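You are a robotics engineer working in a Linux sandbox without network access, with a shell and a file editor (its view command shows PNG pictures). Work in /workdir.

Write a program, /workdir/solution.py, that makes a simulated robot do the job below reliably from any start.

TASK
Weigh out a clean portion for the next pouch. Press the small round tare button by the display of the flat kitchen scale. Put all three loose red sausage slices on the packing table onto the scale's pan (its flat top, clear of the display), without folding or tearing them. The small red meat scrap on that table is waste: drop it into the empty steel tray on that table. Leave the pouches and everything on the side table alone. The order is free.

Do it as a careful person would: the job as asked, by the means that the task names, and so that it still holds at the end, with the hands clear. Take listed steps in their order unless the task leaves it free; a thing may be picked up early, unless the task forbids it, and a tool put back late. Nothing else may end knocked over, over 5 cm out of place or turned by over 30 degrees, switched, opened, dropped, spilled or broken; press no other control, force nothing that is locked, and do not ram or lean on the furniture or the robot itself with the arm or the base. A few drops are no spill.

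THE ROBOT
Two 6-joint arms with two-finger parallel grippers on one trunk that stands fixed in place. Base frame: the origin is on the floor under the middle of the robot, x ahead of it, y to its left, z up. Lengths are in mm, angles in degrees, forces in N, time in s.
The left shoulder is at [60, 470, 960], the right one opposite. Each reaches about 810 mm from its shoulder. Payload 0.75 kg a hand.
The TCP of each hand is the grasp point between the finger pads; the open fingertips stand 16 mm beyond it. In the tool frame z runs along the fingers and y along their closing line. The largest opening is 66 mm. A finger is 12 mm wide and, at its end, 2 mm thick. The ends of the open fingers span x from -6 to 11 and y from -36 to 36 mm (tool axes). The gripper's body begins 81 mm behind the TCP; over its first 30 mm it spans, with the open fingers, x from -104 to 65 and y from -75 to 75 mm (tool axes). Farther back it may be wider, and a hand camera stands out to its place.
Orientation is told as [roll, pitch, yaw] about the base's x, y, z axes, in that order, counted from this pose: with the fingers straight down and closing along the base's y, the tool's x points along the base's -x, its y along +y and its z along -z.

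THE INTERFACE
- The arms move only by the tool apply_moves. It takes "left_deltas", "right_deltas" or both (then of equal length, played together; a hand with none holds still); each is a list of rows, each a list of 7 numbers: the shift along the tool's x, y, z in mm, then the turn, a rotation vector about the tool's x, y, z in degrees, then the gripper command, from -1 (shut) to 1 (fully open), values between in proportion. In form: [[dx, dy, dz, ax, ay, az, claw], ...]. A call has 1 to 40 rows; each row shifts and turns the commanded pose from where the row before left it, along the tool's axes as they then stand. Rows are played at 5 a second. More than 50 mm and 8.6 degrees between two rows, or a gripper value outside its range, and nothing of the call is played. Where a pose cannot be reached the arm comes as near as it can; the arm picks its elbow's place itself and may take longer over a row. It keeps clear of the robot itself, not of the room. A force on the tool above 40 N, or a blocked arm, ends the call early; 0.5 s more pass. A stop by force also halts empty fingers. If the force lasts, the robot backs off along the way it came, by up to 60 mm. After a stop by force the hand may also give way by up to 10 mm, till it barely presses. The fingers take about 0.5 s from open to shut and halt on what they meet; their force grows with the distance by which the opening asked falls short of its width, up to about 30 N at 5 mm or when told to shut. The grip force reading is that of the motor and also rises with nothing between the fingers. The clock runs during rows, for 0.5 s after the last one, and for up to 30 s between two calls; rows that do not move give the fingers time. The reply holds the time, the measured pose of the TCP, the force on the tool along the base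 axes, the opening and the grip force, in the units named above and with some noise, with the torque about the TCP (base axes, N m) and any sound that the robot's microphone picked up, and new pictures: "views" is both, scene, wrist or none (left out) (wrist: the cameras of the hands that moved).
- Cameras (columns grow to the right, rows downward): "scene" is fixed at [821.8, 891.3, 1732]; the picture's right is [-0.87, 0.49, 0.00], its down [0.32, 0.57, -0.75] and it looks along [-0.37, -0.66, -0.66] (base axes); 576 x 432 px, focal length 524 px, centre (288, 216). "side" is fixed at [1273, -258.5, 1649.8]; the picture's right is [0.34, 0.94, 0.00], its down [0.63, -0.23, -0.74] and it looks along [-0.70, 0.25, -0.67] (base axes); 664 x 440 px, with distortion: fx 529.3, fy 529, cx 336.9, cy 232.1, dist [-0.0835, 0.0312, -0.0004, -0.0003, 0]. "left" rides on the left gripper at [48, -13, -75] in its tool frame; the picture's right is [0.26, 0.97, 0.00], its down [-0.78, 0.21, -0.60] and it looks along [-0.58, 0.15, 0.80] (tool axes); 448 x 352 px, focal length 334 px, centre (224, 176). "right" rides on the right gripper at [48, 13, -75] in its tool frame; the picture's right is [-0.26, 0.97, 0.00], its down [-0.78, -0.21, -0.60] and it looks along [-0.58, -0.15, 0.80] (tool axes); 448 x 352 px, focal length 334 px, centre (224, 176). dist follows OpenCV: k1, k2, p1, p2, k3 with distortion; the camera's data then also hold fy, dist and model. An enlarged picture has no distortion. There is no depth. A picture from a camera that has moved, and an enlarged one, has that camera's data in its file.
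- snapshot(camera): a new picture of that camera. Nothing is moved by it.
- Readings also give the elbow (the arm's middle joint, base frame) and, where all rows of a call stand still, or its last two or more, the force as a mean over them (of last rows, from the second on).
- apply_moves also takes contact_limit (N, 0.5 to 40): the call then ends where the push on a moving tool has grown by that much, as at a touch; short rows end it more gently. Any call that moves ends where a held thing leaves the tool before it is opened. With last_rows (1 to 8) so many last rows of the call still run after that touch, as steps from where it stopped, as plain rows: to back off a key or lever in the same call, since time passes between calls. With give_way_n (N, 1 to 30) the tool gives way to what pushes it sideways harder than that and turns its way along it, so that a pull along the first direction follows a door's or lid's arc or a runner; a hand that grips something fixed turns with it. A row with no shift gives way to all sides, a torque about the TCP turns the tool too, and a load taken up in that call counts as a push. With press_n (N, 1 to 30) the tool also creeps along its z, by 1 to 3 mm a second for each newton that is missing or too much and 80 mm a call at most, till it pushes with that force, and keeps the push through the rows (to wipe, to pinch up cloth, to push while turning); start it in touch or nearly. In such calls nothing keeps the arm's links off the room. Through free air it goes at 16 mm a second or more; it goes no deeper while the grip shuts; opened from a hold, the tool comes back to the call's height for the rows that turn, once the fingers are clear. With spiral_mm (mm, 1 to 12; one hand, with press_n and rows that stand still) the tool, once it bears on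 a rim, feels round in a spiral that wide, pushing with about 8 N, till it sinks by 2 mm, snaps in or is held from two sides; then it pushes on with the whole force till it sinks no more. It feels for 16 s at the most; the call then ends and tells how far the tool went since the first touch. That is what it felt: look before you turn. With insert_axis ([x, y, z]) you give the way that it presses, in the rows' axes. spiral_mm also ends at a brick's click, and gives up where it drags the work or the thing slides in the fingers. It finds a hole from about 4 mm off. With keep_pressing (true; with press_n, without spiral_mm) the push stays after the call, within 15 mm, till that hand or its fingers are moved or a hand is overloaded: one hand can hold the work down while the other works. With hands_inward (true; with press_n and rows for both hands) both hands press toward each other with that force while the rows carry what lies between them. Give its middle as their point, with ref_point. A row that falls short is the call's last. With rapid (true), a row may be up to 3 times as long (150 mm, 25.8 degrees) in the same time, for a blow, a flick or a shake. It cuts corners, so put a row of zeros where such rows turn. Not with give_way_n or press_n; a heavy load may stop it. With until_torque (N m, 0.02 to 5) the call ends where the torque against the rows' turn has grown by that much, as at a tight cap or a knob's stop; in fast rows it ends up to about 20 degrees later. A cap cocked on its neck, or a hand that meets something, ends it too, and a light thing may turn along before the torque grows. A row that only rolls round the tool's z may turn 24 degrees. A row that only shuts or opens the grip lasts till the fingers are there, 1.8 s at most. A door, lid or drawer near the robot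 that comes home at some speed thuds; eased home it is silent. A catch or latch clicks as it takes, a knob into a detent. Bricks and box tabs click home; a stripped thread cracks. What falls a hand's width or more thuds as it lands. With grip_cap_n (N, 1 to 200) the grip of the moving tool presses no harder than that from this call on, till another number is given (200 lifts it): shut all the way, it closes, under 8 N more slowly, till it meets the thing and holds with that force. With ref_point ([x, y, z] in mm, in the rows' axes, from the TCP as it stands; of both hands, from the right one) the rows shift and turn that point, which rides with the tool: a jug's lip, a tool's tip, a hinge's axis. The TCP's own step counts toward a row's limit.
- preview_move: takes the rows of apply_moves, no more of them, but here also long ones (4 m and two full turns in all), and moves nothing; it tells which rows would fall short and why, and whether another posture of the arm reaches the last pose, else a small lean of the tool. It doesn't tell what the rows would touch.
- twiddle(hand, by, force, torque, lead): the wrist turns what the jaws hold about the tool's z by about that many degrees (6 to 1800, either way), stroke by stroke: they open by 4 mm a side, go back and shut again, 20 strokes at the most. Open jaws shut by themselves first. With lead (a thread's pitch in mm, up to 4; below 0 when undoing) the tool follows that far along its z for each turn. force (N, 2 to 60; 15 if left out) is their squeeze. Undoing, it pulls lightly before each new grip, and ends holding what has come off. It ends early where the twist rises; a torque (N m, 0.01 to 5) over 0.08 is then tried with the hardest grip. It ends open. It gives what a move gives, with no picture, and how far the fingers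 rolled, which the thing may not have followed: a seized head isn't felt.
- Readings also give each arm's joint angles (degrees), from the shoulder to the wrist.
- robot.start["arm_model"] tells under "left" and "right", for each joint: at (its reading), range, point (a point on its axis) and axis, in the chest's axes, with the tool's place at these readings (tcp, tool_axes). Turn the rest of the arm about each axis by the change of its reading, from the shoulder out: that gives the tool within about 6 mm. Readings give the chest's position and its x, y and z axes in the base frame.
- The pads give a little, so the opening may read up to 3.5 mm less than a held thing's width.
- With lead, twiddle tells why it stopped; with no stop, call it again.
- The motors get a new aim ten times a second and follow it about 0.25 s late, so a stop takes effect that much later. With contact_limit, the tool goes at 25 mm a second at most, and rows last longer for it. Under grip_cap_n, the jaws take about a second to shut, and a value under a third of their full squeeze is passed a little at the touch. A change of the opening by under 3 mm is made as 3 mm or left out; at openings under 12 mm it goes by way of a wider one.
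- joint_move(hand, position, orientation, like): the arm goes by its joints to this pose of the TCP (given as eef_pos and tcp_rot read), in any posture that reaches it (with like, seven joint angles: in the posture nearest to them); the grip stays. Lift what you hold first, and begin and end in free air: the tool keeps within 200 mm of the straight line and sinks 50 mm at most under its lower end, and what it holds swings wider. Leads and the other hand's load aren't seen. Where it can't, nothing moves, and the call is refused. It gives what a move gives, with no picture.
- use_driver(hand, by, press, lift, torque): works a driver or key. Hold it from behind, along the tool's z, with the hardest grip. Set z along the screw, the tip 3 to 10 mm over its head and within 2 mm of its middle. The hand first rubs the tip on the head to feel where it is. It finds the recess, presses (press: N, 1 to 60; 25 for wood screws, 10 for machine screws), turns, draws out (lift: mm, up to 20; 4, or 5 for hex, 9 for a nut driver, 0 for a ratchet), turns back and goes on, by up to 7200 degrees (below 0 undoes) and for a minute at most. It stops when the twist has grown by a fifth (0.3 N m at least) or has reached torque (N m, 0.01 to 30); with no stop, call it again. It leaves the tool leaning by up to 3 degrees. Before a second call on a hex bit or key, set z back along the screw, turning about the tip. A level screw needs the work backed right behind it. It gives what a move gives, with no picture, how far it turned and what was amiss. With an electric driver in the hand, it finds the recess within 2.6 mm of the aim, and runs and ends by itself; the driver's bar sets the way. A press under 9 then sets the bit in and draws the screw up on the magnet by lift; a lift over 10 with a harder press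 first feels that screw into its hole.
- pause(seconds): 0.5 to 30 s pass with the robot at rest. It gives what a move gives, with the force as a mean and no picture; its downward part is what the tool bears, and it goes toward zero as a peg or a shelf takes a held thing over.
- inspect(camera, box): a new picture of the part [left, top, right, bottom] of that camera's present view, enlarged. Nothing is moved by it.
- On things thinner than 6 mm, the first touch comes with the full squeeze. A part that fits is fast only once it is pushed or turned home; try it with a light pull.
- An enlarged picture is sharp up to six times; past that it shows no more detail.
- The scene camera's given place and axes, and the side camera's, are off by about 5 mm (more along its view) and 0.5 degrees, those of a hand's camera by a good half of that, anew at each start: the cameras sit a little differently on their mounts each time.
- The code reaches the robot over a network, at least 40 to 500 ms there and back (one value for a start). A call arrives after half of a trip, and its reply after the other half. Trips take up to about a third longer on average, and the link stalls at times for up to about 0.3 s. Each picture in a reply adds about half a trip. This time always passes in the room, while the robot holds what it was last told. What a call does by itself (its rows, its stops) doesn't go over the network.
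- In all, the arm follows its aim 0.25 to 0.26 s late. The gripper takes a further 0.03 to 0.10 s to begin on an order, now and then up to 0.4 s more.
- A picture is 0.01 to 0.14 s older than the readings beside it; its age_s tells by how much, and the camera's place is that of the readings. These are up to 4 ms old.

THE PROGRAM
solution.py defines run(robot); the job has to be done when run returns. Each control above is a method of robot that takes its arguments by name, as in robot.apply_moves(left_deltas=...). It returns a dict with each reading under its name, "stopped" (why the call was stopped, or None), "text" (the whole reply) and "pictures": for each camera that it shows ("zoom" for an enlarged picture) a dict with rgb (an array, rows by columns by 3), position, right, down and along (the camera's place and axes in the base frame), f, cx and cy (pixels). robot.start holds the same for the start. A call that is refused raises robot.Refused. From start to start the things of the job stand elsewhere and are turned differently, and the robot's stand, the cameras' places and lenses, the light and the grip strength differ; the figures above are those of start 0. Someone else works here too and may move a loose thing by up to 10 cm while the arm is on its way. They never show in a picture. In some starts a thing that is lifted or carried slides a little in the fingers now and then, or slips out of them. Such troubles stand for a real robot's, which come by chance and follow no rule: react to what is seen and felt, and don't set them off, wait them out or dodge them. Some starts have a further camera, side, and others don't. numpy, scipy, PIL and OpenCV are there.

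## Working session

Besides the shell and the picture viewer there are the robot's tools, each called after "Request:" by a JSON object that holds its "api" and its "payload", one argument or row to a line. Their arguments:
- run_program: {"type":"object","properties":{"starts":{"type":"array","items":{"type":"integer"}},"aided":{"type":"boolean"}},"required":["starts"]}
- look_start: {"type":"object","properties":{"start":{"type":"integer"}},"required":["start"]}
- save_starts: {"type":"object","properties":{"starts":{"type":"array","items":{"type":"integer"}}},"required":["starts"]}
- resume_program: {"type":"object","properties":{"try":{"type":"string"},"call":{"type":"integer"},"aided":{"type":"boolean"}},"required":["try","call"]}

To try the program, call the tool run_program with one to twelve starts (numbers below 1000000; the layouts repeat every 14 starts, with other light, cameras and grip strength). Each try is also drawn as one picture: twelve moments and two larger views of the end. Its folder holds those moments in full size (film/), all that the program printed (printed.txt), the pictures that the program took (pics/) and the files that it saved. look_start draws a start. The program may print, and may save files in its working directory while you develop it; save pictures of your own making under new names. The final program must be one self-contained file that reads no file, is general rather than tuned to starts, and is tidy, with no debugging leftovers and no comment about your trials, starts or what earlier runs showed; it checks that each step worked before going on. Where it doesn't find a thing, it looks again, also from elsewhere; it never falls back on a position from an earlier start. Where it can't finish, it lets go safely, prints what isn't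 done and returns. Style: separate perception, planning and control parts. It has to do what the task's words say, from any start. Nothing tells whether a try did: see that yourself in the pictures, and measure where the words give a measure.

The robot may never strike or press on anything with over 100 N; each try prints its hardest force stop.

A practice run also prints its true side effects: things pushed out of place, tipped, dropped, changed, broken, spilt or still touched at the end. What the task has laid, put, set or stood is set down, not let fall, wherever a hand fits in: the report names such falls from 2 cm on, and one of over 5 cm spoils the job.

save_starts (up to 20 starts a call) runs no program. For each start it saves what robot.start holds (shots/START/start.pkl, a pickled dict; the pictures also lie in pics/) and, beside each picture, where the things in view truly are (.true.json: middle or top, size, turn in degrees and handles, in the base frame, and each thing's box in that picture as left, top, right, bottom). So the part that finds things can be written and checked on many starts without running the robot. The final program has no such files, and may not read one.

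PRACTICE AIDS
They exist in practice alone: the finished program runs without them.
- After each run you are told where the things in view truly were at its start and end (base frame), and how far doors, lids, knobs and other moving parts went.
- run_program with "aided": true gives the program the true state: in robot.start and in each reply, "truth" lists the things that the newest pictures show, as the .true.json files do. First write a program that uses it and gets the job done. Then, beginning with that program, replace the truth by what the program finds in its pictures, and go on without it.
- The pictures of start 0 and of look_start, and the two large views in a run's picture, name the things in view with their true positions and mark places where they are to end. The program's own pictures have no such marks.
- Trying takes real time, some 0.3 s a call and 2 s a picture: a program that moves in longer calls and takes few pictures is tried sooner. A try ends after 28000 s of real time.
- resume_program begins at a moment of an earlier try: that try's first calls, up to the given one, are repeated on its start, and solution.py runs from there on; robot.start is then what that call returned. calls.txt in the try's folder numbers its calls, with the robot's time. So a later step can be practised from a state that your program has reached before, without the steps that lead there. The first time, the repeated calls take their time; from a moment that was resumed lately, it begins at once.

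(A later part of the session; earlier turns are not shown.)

View /workdir/v/a.png

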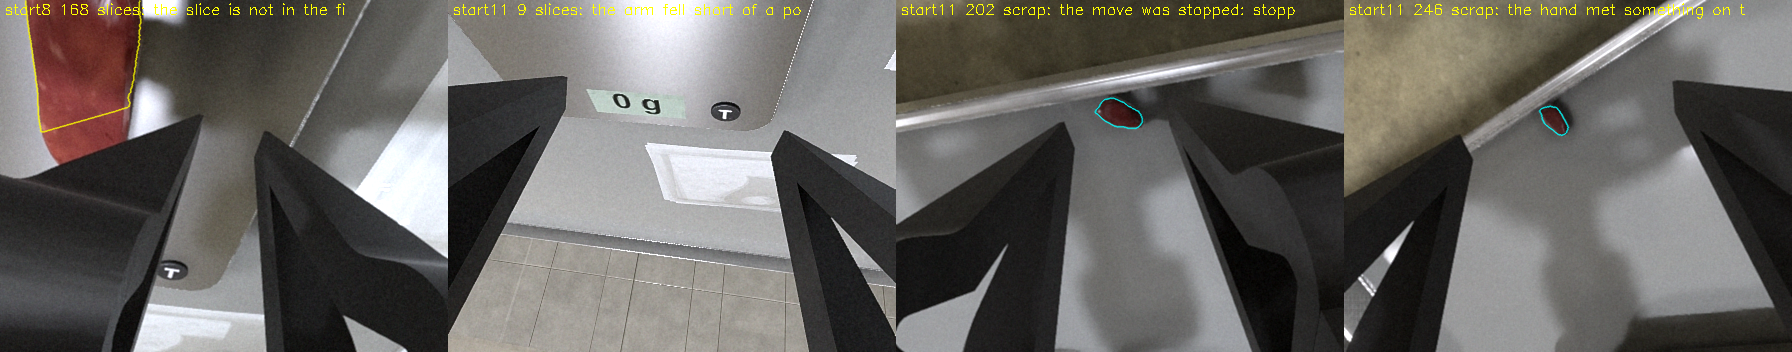

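```bash
cd /workdir && ls && cat mk.sh && wc -l src/*.py && cat src/a_head.py src/b_view.py
```

```text
an6.py
dev.py
devlib.py
devtail.py
exp1.py
exp2.py
exp3.py
exp4.py
exp5.py
exp6.py
exp7.py
exp8.py
fit1.pkl
fit1.py
kin.py
lg.py
mk.sh
pics
runs
shots
show.py
solution.py
src
src_v1
start0
sub.py
t.py
t_fixed.py
t_red.py
trayviews.pkl
v
why.py
#!/bin/bash
cd /workdir; cat src/*.py > solution.py; [ "$1" = clean ] || cat devtail.py >> solution.py; python3 -c "import solution" && python3 -m pyflakes solution.py 2>/dev/null | head; wc -l solution.py
  155 src/a_head.py
  253 src/b_view.py
  167 src/c_fixtures.py
   42 src/d_track.py
  156 src/e_plan.py
  149 src/f_control.py
  403 src/g_job.py
 1325 total
"""Tare the kitchen scale, lay three sausage slices on its pan, drop the meat scrap into the tray.

Parts: geometry helpers, perception (pictures to places), planning (places to hand poses),
control (one soft arm) and the job that ties them together. Units are mm, degrees and N.
"""

import contextlib
import copy
import itertools
from dataclasses import dataclass

import cv2
import numpy as np
from scipy.ndimage import map_coordinates
from scipy.optimize import least_squares
from scipy.spatial.transform import Rotation

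# The robot.
SHOULDER = {"left": np.array([60.0, 470.0, 960.0]), "right": np.array([60.0, -470.0, 960.0])}
FULL_OPENING = 66.0
TIP = np.array([4.0, 0.0, 16.0])  # middle of the fingertips, tool axes
TIP_HALF_WIDTH = 5.0
WRIST = np.array([0.0, 0.0, -200.0])
ARM_LINK = 303.0
WRIST_ROLL = 145.0  # how far the hand may turn from facing away from the shoulder
EASY_REACH = 540.0  # shoulder to wrist; farther out, joint friction reads as a large force
CAMERA = {"left": np.array([48.0, -13.0, -75.0]), "right": np.array([48.0, 13.0, -75.0])}
BODY = np.array([[x, y, -81.0] for x in (-104, 65) for y in (-75, 75)] + [[60, y, -63] for y in (-25, 25)])
# Cross-sections of a finger: z, x from, x to, inner y, outer y (y counted from half the opening).
FINGER = [(16, -1.5, 9, 0, 2.2), (-17, -16, 15, 4, 15), (-45, -23, 22, 5.5, 24), (-70, -20, 20, 5, 24)]

# The table and its things. Heights are first guesses, which the fingertips check by touch.
TABLE_Z = 850.0
RIM_HEIGHT = 28.0
WORK_X, WORK_Y = (230.0, 900.0), (-560.0, 700.0)  # the part of the room that is searched
SLICE_COUNT = 3
SLICE_THICKNESS = 7.0
TRAY_HALF, TRAY_CORNER, TRAY_LIP, TRAY_HEIGHT = (142.0, 91.0), 25.0, 10.0, 40.0
# The scale, in its own frame: u from its middle toward the display, v along the display.
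SCALE_HALF, SCALE_CORNER, SCALE_HEIGHT = (109.3, 84.3), 20.0, 18.0
DISPLAY_AT, DISPLAY_HALF = (86.0, 0.0), (12.0, 30.0)
BUTTON_AT, BUTTON_RADIUS, BUTTON_HEIGHT = (86.0, 55.0), 9.0, 3.0
PAN_AT, PAN_HALF = (-18.0, 0.0), (70.0, 73.0)

# Heights of the fingertips above a thing for the pictures on the way down to it.
LOOK_HEIGHT, MIDDLE_HEIGHT, NEAR_HEIGHT, CHECK_HEIGHT = 165.0, 110.0, 58.0, 16.0
# Turns and leans of the hand from which to look at a thing that glare or a rim may hide.
VIEWPOINTS = [(0, 0), (50, 0), (0, -17.5), (-50, 0), (0, 15)]

UP = np.array([0.0, 0.0, 1.0])


class Trouble(Exception):
    """A step did not go as planned; the job looks again and retries."""


class Unseen(Trouble):
    """A thing does not show clearly from here."""


class OutOfReach(Trouble):
    """The arm cannot take a pose."""


# ------------------------------------------------------------------------------------------------
# Geometry
# ------------------------------------------------------------------------------------------------

def turn(vector):
    """The rotation matrix of a rotation vector in degrees."""
    return Rotation.from_rotvec(np.radians(vector)).as_matrix()


def turn_between(start, end):
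    """The rotation vector, in the axes of start, that turns it into end."""
    return np.degrees(Rotation.from_matrix(start.T @ end).as_rotvec())


def flat_turn(angle):
    return turn(UP * angle)[:2, :2]


def heading(vector):
    return np.degrees(np.arctan2(vector[1], vector[0]))


def wrap(angle, period=360.0):
    return (angle + period / 2) % period - period / 2


def distance(a, b):
    """The level distance between two places."""
    return float(np.hypot(a[0] - b[0], a[1] - b[1]))


def at_height(points, z):
    points = np.asarray(points, float)[..., :2]
    return np.concatenate([points, np.broadcast_to(z, points.shape[:-1])[..., None]], axis=-1)


def directions(count):
    angles = np.arange(count) * 2 * np.pi / count
    return np.c_[np.cos(angles), np.sin(angles)]


def gap_to(polygon, points):
    """Each point's level distance from the convex hull of polygon, negative inside."""
    hull = cv2.convexHull(np.float32(polygon)[:, :2].copy())[:, 0]
    sides = (np.roll(hull, -1, axis=0) - hull) @ flat_turn(90)
    normals = np.vstack([directions(24), sides / np.maximum(np.linalg.norm(sides, axis=1, keepdims=True), 1e-9)])
    return (np.asarray(points)[..., :2] @ normals.T - (hull @ normals.T).max(axis=0)).max(axis=-1)


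def rounded_box(half, corner, spacing):
    """Points along a rectangle with rounded corners, and their outward normals."""
    points, normals = [], []
    inner = np.array(half) - corner
    for axis in (0, 1):
        for sign in (-1, 1):
            normal = sign * np.eye(2)[axis]
            for along in np.arange(spacing / 2 - inner[1 - axis], inner[1 - axis], spacing):
                points.append(normal * half + along * np.eye(2)[1 - axis])
                normals.append(normal)
    if corner:
        for normal in directions(16) @ flat_turn(11.25):
            points.append(np.sign(normal) * inner + corner * normal)
            normals.append(normal)
    return np.array(points), np.array(normals)


def finger_corners(side, opening):
    """The corners of one finger's cross-sections, in tool axes."""
    return np.array([[x, side * (opening / 2 + y), z]
                     for z, back, front, inner, outer in FINGER
                     for x in (back, front) for y in (inner, outer)], float)


@dataclass
class Frame:
    """Where a thing with a level top stands: the middle of that top, and its turn."""
    origin: np.ndarray
    angle: float

    def place(self, local, above=0.0):
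        flat = np.asarray(local, float) @ flat_turn(self.angle).T + self.origin[:2]
        return at_height(flat, self.origin[2] + above)

    def local(self, points):
        return (np.asarray(points, float)[..., :2] - self.origin[:2]) @ flat_turn(self.angle)

    def margin(self, points, half, middle=(0.0, 0.0)):
        """How far the outermost of the points lies inside a rectangle of this frame."""
        return float(np.min(np.array(half) - np.abs(self.local(points) - middle)))


# ------------------------------------------------------------------------------------------------
# Perception
# ------------------------------------------------------------------------------------------------

class View:
    """A picture with its camera. Pixel (0, 0) is the middle of the top left pixel."""

    def __init__(self, picture):
        self.rgb = white_balanced(np.asarray(picture["rgb"], np.float32)[..., :3])
        self.position = np.array(picture["position"], float)
        self.axes = np.array([picture["right"], picture["down"], picture["along"]], float).T
        self.focal = np.array([picture["f"], picture.get("fy") or picture["f"]], float)
        self.centre = np.array([picture["cx"], picture["cy"]], float) - 0.5
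        dist = picture.get("dist")
        self.dist = np.zeros(5) if dist is None else np.array(dist, float)
        self.free = np.ones(self.rgb.shape[:2], np.uint8)  # pixels that show the room

    def _distort(self, plain):
        k1, k2, p1, p2, k3 = self.dist
        x, y = plain[..., 0], plain[..., 1]
        r2 = x * x + y * y
        gain = 1 + r2 * (k1 + r2 * (k2 + r2 * k3))
        return np.stack([x * gain + 2 * p1 * x * y + p2 * (r2 + 2 * x * x),
                         y * gain + 2 * p2 * x * y + p1 * (r2 + 2 * y * y)], axis=-1)

    def project(self, points):
        local = (np.asarray(points, float) - self.position) @ self.axes
        plain = local[..., :2] / np.maximum(local[..., 2:], 1.0)
        bent = np.where(np.abs(plain).max(axis=-1, keepdims=True) < 1.3, self._distort(plain), plain)
        return self.centre + self.focal * bent

    def rays(self, pixels):
        bent = (np.asarray(pixels, float) - self.centre) / self.focal
        plain = bent
        for _ in range(8 if self.dist.any() else 0):
            plain = plain + bent - self._distort(plain)
        return at_height(plain, 1.0) @ self.axes.T

    def on_plane(self, pixels, z):
        """Where the pixels' rays meet a level plane (x and y)."""
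        rays = self.rays(pixels)
        reach = (z - self.position[2]) / np.minimum(rays[..., 2:], -0.02)
        return self.position[:2] + rays[..., :2] * reach

    def pixel_size(self, point):
        return np.linalg.norm(point - self.position) / self.focal[0]

    def shows(self, pixels):
        return sample(self.free, pixels, outside=0) > 0.99

    def from_above(self, middle, half, step):
        """The level square around middle as if seen from above (columns x, rows y), and its seen part."""
        offsets = np.arange(-half, half + step / 2, step)
        grid = np.dstack(np.meshgrid(middle[0] + offsets, middle[1] + offsets))
        pixels = self.project(at_height(grid, middle[2])).astype(np.float32)
        smooth = cv2.GaussianBlur(self.rgb, (0, 0), max(0.3, 0.4 * step / self.pixel_size(middle)))
        image = cv2.remap(smooth, pixels, None, cv2.INTER_LINEAR, borderMode=cv2.BORDER_REPLICATE)
        return image, cv2.remap(self.free, pixels, None, cv2.INTER_NEAREST) > 0


class HandView(View):
    """A picture from a hand's camera, with the tool's pose as it was read."""

    def __init__(self, picture, tcp, tool, opening):
        super().__init__(picture)
        self.tcp, self.tool, self.opening = tcp, tool, opening

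    def mounted(self, shift):
        """This view with the camera shifted on its mount and the fingers masked."""
        view = copy.copy(self)
        view.position = self.position + self.tool @ shift
        fingers = np.zeros_like(self.free)
        for side in (-1, 1):
            corners = view.project_tool(finger_corners(side, self.opening)).reshape(-1, 4, 2)
            for lower, upper in zip(corners[:-1], corners[1:]):
                pixels = np.clip(np.vstack([lower, upper]), -5000, 5000).astype(np.int32)
                cv2.fillConvexPoly(fingers, cv2.convexHull(pixels), 1)
        view.free = 1 - cv2.dilate(fingers, np.ones((7, 7), np.uint8))
        return view

    def corrected(self, error):
        """This view with the tool turned about its TCP by the error of its reading."""
        view, rotation = copy.copy(self), turn(error)
        view.position = self.tcp + rotation @ (self.position - self.tcp)
        view.axes, view.tool = rotation @ self.axes, rotation @ self.tool
        return view

    def project_tool(self, points):
        return self.project(self.tcp + points @ self.tool.T)


def sample(image, pixels, outside=None):
    mode = {"mode": "nearest"} if outside is None else {"mode": "constant", "cval": outside}
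    pixels = np.asarray(pixels)
    values = map_coordinates(image, [pixels[..., 1].ravel(), pixels[..., 0].ravel()], np.float32, 1, **mode)
    return values.reshape(pixels.shape[:-1])


def log_brightness(rgb, blur=0.7):
    return np.log(cv2.GaussianBlur(rgb.mean(axis=2), (0, 0), blur) + 10)


def white_balanced(rgb):
    """The picture without its colour cast; the steel table counts as grey."""
    pixels = cv2.blur(rgb, (5, 5))[::4, ::4].reshape(-1, 3)
    level = pixels.mean(axis=1, keepdims=True)
    grey = (level[:, 0] > 60) & (level[:, 0] < 230) & (np.ptp(pixels, axis=1) < 0.25 * level[:, 0])
    return rgb / np.median(pixels[grey] / level[grey], axis=0) if grey.sum() > 200 else rgb


def find_mount_shift(view):
    """How far the camera sits from its given place, told by the dark fingertips; None if unclear."""
    points, normals = [], []
    for side in (-1, 1):
        corners = finger_corners(side, view.opening)[:8]
        pixels = view.project_tool(corners)
        ring = cv2.convexHull(pixels.astype(np.float32), returnPoints=False)[:, 0]
        for a, b in zip(ring, np.roll(ring, -1)):
            edge = pixels[b] - pixels[a]
            for part in np.arange(2.0, np.linalg.norm(edge), 4.0) / np.linalg.norm(edge):
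                point = corners[a] + part * (corners[b] - corners[a])
                if point[2] > 0:
                    points.append(point)
                    normals.append(np.array([edge[1], -edge[0]]) / np.linalg.norm(edge))
    points, normals = np.array(points), np.array(normals)
    brightness = log_brightness(view.rgb)

    def contrast(shifts, gap):
        pixels = view.project_tool(points - shifts[..., None, :])
        return sample(brightness, pixels + gap * normals) - sample(brightness, pixels - gap * normals)

    # The camera's place is least certain along its view.
    steps = np.stack(np.meshgrid(*[np.arange(-9, 10)] * 3), axis=-1).reshape(-1, 3) * [1, 1, 2]
    steps = steps @ view.axes.T @ view.tool
    best = np.zeros(3)
    for size, gap in ((1.0, 3.0), (0.15, 1.2)):
        shifts = best + size * steps
        best = shifts[np.clip(contrast(shifts, gap), -0.6, 0.6).mean(axis=1).argmax()]
    return best if np.mean(contrast(best, 2.5) > 0.2) > 0.75 else None


class Patch:
    """A red thing as one view shows it, outlined on a level plane."""

    def __init__(self, view, pixels, z):
        self.view, self.pixels, self.z = view, pixels, z
        # Outline points that are the thing's own edge, not that of a finger or of the picture.
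        self.own = view.shows(pixels[:, None] + 1.5 * directions(8)).all(axis=1)
        self.whole = bool(self.own.all())
        self.outline = view.on_plane(pixels, z)
        middle = self.outline.mean(axis=0)
        contour = (self.outline - middle).astype(np.float32)
        hull = cv2.convexHull(contour)[:, 0]
        moments = cv2.moments(hull)
        area = max(moments["m00"], 1e-6)
        self.area = cv2.contourArea(contour)
        self.hull = hull + middle
        self.centre = middle + np.array([moments["m10"], moments["m01"]]) / area
        self.angle = heading([moments["mu20"] - moments["mu02"], 2 * moments["mu11"]]) / 2
        local = (self.hull - self.centre) @ flat_turn(self.angle)
        self.length, self.width = np.maximum(np.ptp(local, axis=0), 0.1)
        self.solidity = self.area / area
        reach = (local / [self.length / 2, self.width / 2] @ directions(24).T).max(axis=0)
        self.raggedness = float(np.sqrt(np.mean((reach - 1) ** 2)))  # 0 for an ellipse

    def again(self, error=None, z=None):
        """The same outline with a better guess of the tool's tilt or of the plane's height."""
        view = self.view if error is None else self.view.corrected(error)
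        return Patch(view, self.pixels, self.z if z is None else z)

    @property
    def is_slice(self):
        return 48 < self.length < 120 and 18 < self.width < 52 and self.raggedness < 0.06 and self.solidity > 0.91

    @property
    def is_scrap(self):
        return 9 < self.length < 28 and 4 < self.width < 17


def redness(view):
    """Two measures of red at twice the picture's size: one that holds in shadow, one that holds in glare."""
    rgb = cv2.GaussianBlur(view.rgb, (0, 0), 0.7)
    red, green, blue = cv2.split(rgb)
    telling = view.free * (green < 200)  # the colour of nearly white pixels is only the camera's cast
    in_shadow = (red - green - 0.7 * np.maximum(green - blue, 0)) / (red + green + 20)
    red, green, blue = cv2.split((rgb / 255) ** 2.2)
    in_glare = (red - 1.03 * green - 0.7 * np.maximum(green - blue, 0)) * (in_shadow > 0.02)
    return [cv2.resize(measure * telling, None, fx=2, fy=2) for measure in (in_shadow, in_glare)]


def red_outlines(view, z):
    """Pixel outlines of the red regions of a view, with the gaps of highlights closed."""
    in_shadow, in_glare = redness(view)
    pixel = (view.position[2] - z) / view.focal[0] / 2
    disc = cv2.getStructuringElement(cv2.MORPH_ELLIPSE, (2 * int(np.clip(1.5 / pixel, 1, 8)) + 1,) * 2)
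    reddish = np.uint8((in_shadow > 0.05) | (in_glare > 0.02))
    labels = cv2.connectedComponents(cv2.morphologyEx(reddish, cv2.MORPH_CLOSE, disc))[1]
    for label in np.unique(labels[in_shadow > 0.085]):
        region = labels == label
        core = region & (in_shadow > 0.05)
        shadow_level, glare_level = np.percentile(in_shadow[core], 75), np.percentile(in_glare[core], 75)
        if shadow_level > 0.085:
            red = (in_shadow > 0.45 * shadow_level) | (in_glare > max(0.45 * glare_level, 0.015))
            mask = cv2.morphologyEx(np.uint8(region & red), cv2.MORPH_CLOSE, disc)
            for contour in cv2.findContours(mask, cv2.RETR_EXTERNAL, cv2.CHAIN_APPROX_NONE)[0]:
                if len(contour) >= 12:
                    yield contour[:, 0] / 2 - 0.25


def touching_slices(patch):
    """The slices that make up a red region, found by cutting its outline at the notches."""
    outline = (patch.outline - patch.centre).astype(np.float32)
    hull = cv2.convexHull(outline)
    depth = np.array([cv2.pointPolygonTest(hull, point, True) for point in outline.tolist()])
    first = depth.argmin()
    depth, pixels = np.roll(depth, -first), np.roll(patch.pixels, -first, axis=0)
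    bays = np.split(np.arange(len(depth)), np.flatnonzero(depth < 0.5))
    notches = [bay[depth[bay].argmax()] for bay in bays if len(bay) and depth[bay].max() > 3.5]
    if len(notches) < 2:
        return []
    arcs = np.split(np.roll(pixels, -notches[0], axis=0), np.array(notches[1:]) - notches[0])
    parts = [Patch(patch.view, arc, patch.z) for arc in arcs if len(arc) >= 12]
    return [part for part in parts if part.is_slice]


def red_patches(view, z):
    """All red things of a view that lie in the work area."""
    patches = []
    for pixels in red_outlines(view, z):
        patch = Patch(view, pixels, z)
        if in_work_area(patch.centre):
            merged = patch.area > 1500 and not patch.is_slice
            patches += (merged and touching_slices(patch)) or [patch]
    return patches


def find_slices(view, z):
    """The loose slices. Those in pouches show as ragged regions between the labels."""
    return [patch for patch in red_patches(view, z) if patch.whole and patch.is_slice]


def find_scraps(view, z):
    """Small red things that are no part of a filled pouch and no mirror image of a slice."""
    patches = red_patches(view, z)
    large = [patch for patch in patches if patch.length > 35]
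    return [patch for patch in patches if patch.whole and patch.is_scrap
            and all(gap_to(other.hull, [patch.centre])[0] > (8 if other.is_slice else 45) for other in large)]


def in_work_area(point):
    return WORK_X[0] < point[0] < WORK_X[1] and WORK_Y[0] < point[1] < WORK_Y[1]
```

```bash
cd /workdir && cat src/c_fixtures.py src/d_track.py src/e_plan.py
```

```text
def scale_edges():
    """Points on the scale's outline, display and button, their normals and which of these they are."""
    body, display = rounded_box(SCALE_HALF, SCALE_CORNER, 5), rounded_box(DISPLAY_HALF, 0, 2.5)
    ring = directions(24)
    points = np.vstack([body[0], display[0] + DISPLAY_AT, BUTTON_RADIUS * ring + BUTTON_AT])
    part = np.repeat(["body", "display", "button"], [len(body[0]), len(display[0]), len(ring)])
    return points, np.vstack([body[1], display[1], ring]), part


def greenness(rgb):
    red, green, blue = cv2.split(cv2.GaussianBlur(rgb, (0, 0), 0.9))
    return (green - 0.7 * red - 0.3 * blue) / 170


def edge_profiles(view, scale, offsets):
    """For each edge point of the scale: its pixel, its normal there and the edge strength along that."""
    local, normals, part = scale_edges()
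    above = np.where(part == "button", BUTTON_HEIGHT / 2, 0.0)
    points = scale.place(local, above)
    pixels = view.project(points)
    tangent = view.project(scale.place(local + normals @ flat_turn(90), above)) - pixels
    across = tangent @ flat_turn(90) / np.linalg.norm(tangent, axis=1, keepdims=True)
    across *= np.sign(((view.project(scale.place(local + normals, above)) - pixels) * across).sum(axis=1))[:, None]
    line = pixels[:, None] + offsets[:, None] * across[:, None]

    def rise(image):
        return sample(image, line + 0.8 * across[:, None]) - sample(image, line - 0.8 * across[:, None])

    light, green = rise(log_brightness(view.rgb)), rise(greenness(view.rgb))
    strength = np.select([part[:, None] == "body", part[:, None] == "display"], [np.abs(light), -5 * green], light)
    return pixels, across, strength * view.shows(line).all(axis=1, keepdims=True)


def find_scale(view, z):
    """The scale's rough place from its pale green display, or None."""
    middle, half, step = np.array([np.mean(WORK_X), np.mean(WORK_Y), z]), np.ptp(WORK_Y) / 2, 1.5
    image, seen = view.from_above(middle, half, step)
    green = np.uint8(np.clip(128 + 1000 * greenness(image), 0, 255))
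    green = (green.astype(float) - cv2.medianBlur(green, 45)) / 1000 * seen * (image.mean(axis=2) > 60)
    part = scale_edges()[2]
    best, best_score = None, 0.0
    for threshold in (0.02, 0.035, 0.055):
        mask = cv2.morphologyEx(np.uint8(green > threshold), cv2.MORPH_CLOSE, np.ones((7, 7), np.uint8))
        mask = cv2.morphologyEx(mask, cv2.MORPH_OPEN, np.ones((5, 5), np.uint8))
        for contour in cv2.findContours(mask, cv2.RETR_EXTERNAL, cv2.CHAIN_APPROX_NONE)[0]:
            centre, size, angle = cv2.minAreaRect(contour)
            size, centre = np.array(size) * step, middle[:2] - half + np.array(centre) * step
            if not (42 < size.max() < 80 and 13 < size.min() < 38 and in_work_area(centre)):
                continue
            angle += 90 * (size[0] > size[1])
            reach = 4 / view.pixel_size(at_height(centre, z))
            for guess in angle + np.add.outer([0, 180], np.arange(-12, 13, 3)).ravel():
                scale = Frame(at_height(centre - flat_turn(guess) @ DISPLAY_AT, z), guess)
                strength = edge_profiles(view, scale, np.linspace(-reach, reach, 9))[2]
                found = np.tanh(strength.max(axis=1) / 0.15)
                score = np.mean([found[part == name].mean() for name in ("body", "display", "button")])
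                if score > best_score:
                    best, best_score = scale, score
    return best, best_score


def fit_scale(views, scale, change=None):
    """Fits the scale's edges in hand views; gives its place and what is left of the tool's turn error."""
    local, _, part = scale_edges()
    above = np.where(part == "button", BUTTON_HEIGHT / 2, 0.0)
    start, spread = np.r_[scale.origin, scale.angle, 0, 0, 0], np.array([30, 30, 8, 10, 3, 3, 2.5])
    state = start if change is None else np.r_[start[:4], change]
    for reach in (10, 6, 4, 3, 2.5):
        offsets, matches = np.arange(-reach, reach + 0.1, 0.25), []
        for view in views:
            pixels, across, strength = edge_profiles(view.corrected(state[4:]), Frame(state[:3], state[3]), offsets)
            strength = strength * np.exp(-0.5 * (offsets / reach) ** 2)
            clear = strength.max(axis=1) > 0.025
            matches.append((view, clear, across, pixels + across * offsets[strength.argmax(axis=1), None]))

        def misses(guess):
            points = Frame(guess[:3], guess[3]).place(local, above)
            return np.concatenate([((view.corrected(guess[4:]).project(points) - edge) * across).sum(axis=1)[clear]
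                                   for view, clear, across, edge in matches])

        state = least_squares(lambda guess: np.r_[misses(guess), (guess - start) / spread], state,
                              loss="cauchy", f_scale=max(0.7, reach / 5)).x
    if np.sum(np.abs(misses(state)) < 1.5) < 50 * len(views):
        raise Unseen("the scale's edges are not clear")
    return Frame(state[:3], state[3]), state[4:]


def line_strengths(brightness, seen):
    """How clearly an edge runs along the columns, and along the rows, at each pixel."""
    along_x = np.abs(cv2.Sobel(brightness, cv2.CV_32F, 1, 0, scale=1 / 8))
    along_y = np.abs(cv2.Sobel(brightness, cv2.CV_32F, 0, 1, scale=1 / 8))
    seen = cv2.erode(np.uint8(seen), np.ones((5, 5), np.uint8))
    return (np.tanh(np.maximum(along_x - 1.5 * along_y, 0) / 0.04) * seen,
            np.tanh(np.maximum(along_y - 1.5 * along_x, 0) / 0.04) * seen)


def find_tray(view, z, scale):
    """The tray, told by the outer and inner edges of its lip; gives its place and a score up to 1."""
    middle, half, step = np.array([np.mean(WORK_X), np.mean(WORK_Y), z]), np.ptp(WORK_Y) / 2 + 60, 3.0
    image, seen = view.from_above(middle, half, step)
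    brightness, size = log_brightness(image, 0.6), seen.shape
    pivot = ((size[1] - 1) / 2, (size[0] - 1) / 2)
    grid = (np.dstack(np.meshgrid(np.arange(size[1]), np.arange(size[0]))) - pivot) * step
    best, best_score = None, 0.0
    for angle in np.arange(0, 180, 3.0):
        warp = cv2.getRotationMatrix2D(pivot, angle, 1.0)
        edges = line_strengths(cv2.warpAffine(brightness, warp, size[::-1]),
                               cv2.warpAffine(np.uint8(seen), warp, size[::-1], flags=cv2.INTER_NEAREST))
        sides = []
        for axis in (0, 1):
            run = int(2 * (TRAY_HALF[1 - axis] - 25) / step) | 1
            lines = cv2.blur(cv2.dilate(edges[axis], np.ones((3, 1) if axis else (1, 3), np.uint8)),
                             (run, 1) if axis else (1, run))
            for sign in (-1, 1):
                outer, inner = (np.roll(lines, sign * round((TRAY_HALF[axis] - inset) / step), 1 - axis)
                                for inset in (0, TRAY_LIP))
                sides.append((outer + inner) / 2)
        places = middle[:2] + grid @ flat_turn(angle).T
        score = (np.mean(sides, axis=0) + np.min(sides, axis=0)) / 2
        score *= (places[..., 0] > WORK_X[0] + TRAY_HALF[1]) & (places[..., 1] > WORK_Y[0] + TRAY_HALF[1])
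        if scale is not None:
            score *= np.linalg.norm(places - scale.origin[:2], axis=-1) > SCALE_HALF[1] + TRAY_HALF[1]
        index = np.unravel_index(score.argmax(), size)
        if score[index] > best_score:
            best, best_score = Frame(at_height(places[index], z), angle), float(score[index])
    return best, best_score


def fit_tray(view, tray, near):
    """The tray shifted so that its lip beside a place lies on the edges in a view; unchanged if none show."""
    outline, normals = rounded_box(TRAY_HALF, TRAY_CORNER, 5)
    beside = np.linalg.norm(tray.place(outline)[:, :2] - near[:2], axis=1) < 150
    offsets = np.arange(-36.0, 37.0, 1.5)
    shifts = at_height(np.dstack(np.meshgrid(offsets, offsets)).reshape(-1, 1, 2), 0.0)
    pixels = [view.project(tray.place((outline - inset * normals)[beside]) + shifts)
              for inset in (-2, 2, TRAY_LIP - 2, TRAY_LIP + 2)]
    outside, outer, inner, inside = (sample(log_brightness(view.rgb), ring) for ring in pixels)
    rises = np.array([outer - outside, inner - inside])
    strength = np.tanh(np.maximum(rises, -0.6 * rises) / 0.15).sum(axis=0)
    score = ((strength - 0.7) * view.shows(pixels[0]) * view.shows(pixels[-1])).sum(axis=1)
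    score -= 0.05 * np.linalg.norm(shifts[:, 0], axis=1)
    return Frame(tray.origin + shifts[score.argmax(), 0], tray.angle) if score.max() > 4 else tray


def find_rims(view, near):
    """The table's near and right rim beside a place, each as the outline of a wall behind its bright crest."""
    half, step, rims = 180.0, 1.5, []
    image, seen = view.from_above(near, half, step)
    brightness, size = log_brightness(image), seen.shape
    offsets = step * np.arange(size[0]) - half
    for square in (0, 90):
        best, best_score = None, 0.55
        for angle in square + np.arange(-8.0, 9.0):
            warp = cv2.getRotationMatrix2D((half / step, half / step), angle, 1.0)
            shown = cv2.erode(cv2.warpAffine(np.uint8(seen), warp, size), np.ones((1, 7), np.uint8))
            crest = cv2.morphologyEx(cv2.warpAffine(brightness, warp, size), cv2.MORPH_TOPHAT, np.ones((1, 7), np.uint8))
            score = (np.tanh(np.maximum(crest - 0.04, 0) / 0.12) * shown).sum(axis=0)
            score *= (offsets < 5) * (offsets > -110) / np.maximum(shown.sum(axis=0), 170 / step)
            if score.max() > best_score:
                best_score = score.max()
                crest_at = offsets[np.flatnonzero(score > 0.85 * best_score)[-1]]
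                best = Frame(near, angle).place([[crest_at + x, y] for x in (-40, 2) for y in (-400, 400)])
        if best is not None:
            rims.append(best[:, :2])
    return rims


def fit_tilt(sightings, error):
    """The error of the tool's turn reading that makes a thing stand still over several hand views."""
    pixels = [patch.view.project(at_height(patch.centre, patch.z)) for patch in sightings]

    def drift(change):
        places = np.array([patch.view.corrected(change).on_plane(pixel, patch.z)
                           for patch, pixel in zip(sightings, pixels)])
        return (places - places.mean(axis=0)).ravel()

    change = least_squares(lambda change: np.r_[drift(change) / 0.5, change / 2.5], np.zeros(3)).x
    if np.abs(drift(change)).max() > 4 or np.linalg.norm(error + change) > 12:
        raise Unseen("the thing did not lie still")
    return change


def shift_between(known, seen):
    """How far a partly hidden outline lies from where the whole of it was; None if they do not match."""
    normals = directions(48)
    reach = seen.outline @ normals.T
    usable = seen.own[reach.argmax(axis=0)]
    if usable.sum() < 14:
        return None
    normals, growth = normals[usable], (reach.max(axis=0) - (known.hull @ normals.T).max(axis=0))[usable]
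    shift = np.linalg.solve(normals.T @ normals + 0.2 * np.eye(2), normals.T @ growth)
    return shift if np.abs(normals @ shift - growth).mean() < 3 else None


def held_slope(view, length):
    """The slope of the far half of a slice between the fingertips (up is positive); None if there is none."""
    grip = view.tcp + view.tool @ TIP + UP * SLICE_THICKNESS / 2
    ahead = np.cross(view.tool[:, 1], UP)
    grip_pixel = view.project(grip)
    for pixels in red_outlines(view, grip[2]):
        if cv2.pointPolygonTest(np.float32(pixels), grip_pixel.tolist(), True) > -8:
            slopes = np.arange(-70.0, 41.0, 2.0)
            along, up = np.cos(np.radians(slopes))[:, None], np.sin(np.radians(slopes))[:, None]
            ends = view.project(grip + (along * ahead + up * UP) * length / 2 + (along * UP - up * ahead) * 2)
            forward = view.project(grip + ahead) - grip_pixel
            return float(slopes[np.abs(ends @ forward - (pixels @ forward).max()).argmin()])
    return None


# ------------------------------------------------------------------------------------------------
# Planning
# ------------------------------------------------------------------------------------------------

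@dataclass
class Grasp:
    place: np.ndarray
    yaw: float      # the heading in which the hand's camera looks; the fingers close across it
    lean: float     # how far the fingers point that way instead of straight down
    opening: float  # on the way down

    @property
    def tool(self):
        return tool_axes(self.yaw, self.lean)


def tool_axes(yaw, lean):
    return turn(UP * yaw) @ np.diag([-1.0, 1.0, -1.0]) @ turn([0, -lean, 0])


def nearer_hand(*places):
    return min(SHOULDER, key=lambda hand: max(distance(SHOULDER[hand], place) for place in places))


def bearing(hand, place):
    return heading(np.asarray(place)[:2] - SHOULDER[hand][:2])


def outward_yaw(hand, place, axis):
    """Of the two ways along an axis, the one that points away from the shoulder."""
    return bearing(hand, place) + wrap(axis - bearing(hand, place), 180)


def wrist_roll(hand, tip, tool):
    """How far the hand is turned from facing away from the shoulder."""
    return wrap(heading(-tool[:, 0]) - bearing(hand, tip))


def within_reach(hand, tip, tool):
    """Whether the arm takes this pose with its elbow bent and its wrist short of its stop."""
    wrist = tip + tool @ (WRIST - TIP) - SHOULDER[hand]
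    span = np.linalg.norm(wrist)
    if span > EASY_REACH:
        return False
    level = at_height(wrist, 0.0) / np.hypot(*wrist[:2])
    pitch = np.arcsin(wrist[2] / span) - np.arccos(span / 2 / ARM_LINK)
    forearm = np.cos(pitch) * level + np.sin(pitch) * UP
    return forearm @ tool[:, 2] > np.cos(np.radians(115))


def least_lean(hand, tip_for, yaw, lowest=0.0):
    """The smallest lean with which the fingertips reach tip_for(tool)."""
    for lean in np.arange(lowest, 41.0, 2.5):
        tool = tool_axes(yaw, lean)
        if within_reach(hand, tip_for(tool), tool):
            return float(lean)
    raise OutOfReach("a place is out of reach")


def sight_line(hand, tool, place, height):
    """Where the fingertips stand, at a height above a place, when the camera sees it between them."""
    back = tool @ (CAMERA[hand] - TIP)
    return place + back * height / back[2]


def plan_look(hand, place, height, aside, lean):
    """Fingertip place and tool axes for a view of a place, leaning more than asked only where reach needs it."""
    yaw = bearing(hand, place) + aside
    tool = tool_axes(yaw, least_lean(hand, lambda tool: sight_line(hand, tool, place, height + 30), yaw, lean))
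    return sight_line(hand, tool, place, height), tool


def hand_points(grasp):
    """Points on the fingers and the gripper's body, counted from the surface that the fingertips touch."""
    points = [BODY]
    for side in (-1, 1):
        corners = finger_corners(side, grasp.opening)
        points += [corners[:-4] + part * (corners[4:] - corners[:-4]) for part in np.arange(0, 1, 0.1)]
    points = (np.vstack(points) - TIP) @ grasp.tool.T
    return points - UP * points[:, 2].min()


def clearance(points, obstacles):
    """The least gap between points (heights above the table) and obstacles (outline, height)."""
    gaps = [gap_to(outline, points[points[:, 2] < height + 3]) for outline, height in obstacles]
    return min([np.inf] + [gap.min() for gap in gaps if len(gap)])


def plan_grasp(hand, patch, floor, obstacles, best_lean, tried):
    """The grasp that keeps fingers and view clearest of the obstacles, unlike those tried at this place."""
    place = at_height(patch.centre, floor)
    obstacles = [(outline, height) for outline, height in obstacles if gap_to(outline, [place])[0] < 130]
    walls = [(outline, height) for outline, height in obstacles if height > SCALE_HEIGHT]
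    tried = [grasp for grasp in tried if distance(grasp.place, place) < 25]
    ahead, square = bearing(hand, place), outward_yaw(hand, place, patch.angle)
    skews, skew_cost = (np.arange(-180, 180, 7.5), 0.03) if patch.is_scrap else (np.array([0, -12, 12]), 0.4)
    best, best_score = None, -np.inf
    for yaw, lean in itertools.product(square + skews, np.arange(-20.0, 31.0, 5.0)):
        tool, roll = tool_axes(yaw, lean), abs(wrap(yaw - ahead))
        stations = [sight_line(hand, tool, place, height) for height in (0, LOOK_HEIGHT)]
        if roll > WRIST_ROLL or not all(within_reach(hand, tip, tool) for tip in stations):
            continue
        sight = np.vstack([sight_line(hand, tool, at_height(patch.hull[::3], 3.0), h) for h in (12, 25, 37)])
        score = (min(clearance(sight, walls), 3) - skew_cost * abs(wrap(yaw - square, 180))
                 - 0.2 * abs(lean - best_lean) - 0.015 * roll
                 - 8 * sum(abs(wrap(yaw - old.yaw)) < 20 and abs(lean - old.lean) < 8 for old in tried))
        width = np.ptp(patch.hull @ flat_turn(yaw)[:, 1])
        for spare in (17, 10):
            grasp = Grasp(place, yaw, lean, min(width + spare, FULL_OPENING))
            room = clearance(hand_points(grasp) + at_height(place, 0.0), obstacles)
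            total = score + min(room, 6) + 0.3 * min(room, 16) + 0.4 * spare
            if total > best_score:
                best, best_score = grasp, total
    if best is None:
        raise OutOfReach("no grasp is within reach")
    return best


def plan_slot(scale, length, width, placed):
    """Place and axis for one more slice: side by side, filling the pan from one edge with room for the fingers."""
    ellipse = directions(24) * [length / 2, width / 2]
    others = [scale.local(patch.hull) for patch in placed]
    us, vs = np.meshgrid(np.arange(-48.0, 49.0, 4.0), np.arange(-60.0, 61.0, 1.0))
    middles = np.c_[us.ravel(), vs.ravel()]
    best, best_score = None, -np.inf
    for angle in (0, -20, 20, -45, 45, 90):
        outlines = middles[:, None] + ellipse @ flat_turn(angle).T
        margin = (np.array(PAN_HALF) - np.abs(outlines)).min(axis=(1, 2))
        room = np.full(len(middles), np.inf)
        for other in others:
            room = np.minimum(room, gap_to(other, outlines + PAN_AT).min(axis=1) - 3)
        score = (np.minimum(np.minimum(margin, room), 11) + 3 * np.minimum(margin - 5, 0)
                 - 0.05 * middles[:, 1] - 0.1 * np.abs(middles[:, 0]) - 0.08 * abs(angle))
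        if score.max() > best_score:
            best, best_score = (middles[score.argmax()] + PAN_AT, angle), score.max()
    return scale.place(best[0]), scale.angle + best[1]


def support_height(patch, scale):
    """How high above the table a slice's middle lies: on the scale, leaning on its edge or off it."""
    body = scale.place(rounded_box(SCALE_HALF, SCALE_CORNER, 40)[0])
    outside, overlap = gap_to(body, [patch.centre])[0], -gap_to(body, patch.hull).min()
    if outside < 0:
        return SCALE_HEIGHT
    if overlap < 4:
        return 0.0
    reach = outside + overlap
    return SCALE_HEIGHT * reach / (reach + outside)


def drop_point(hand, tray):
    """A place well inside the tray, on the side toward the shoulder."""
    spare = np.array([35.0, 6.0])
    return tray.place(np.clip(tray.local(SHOULDER[hand]) / 8, -spare, spare))
```

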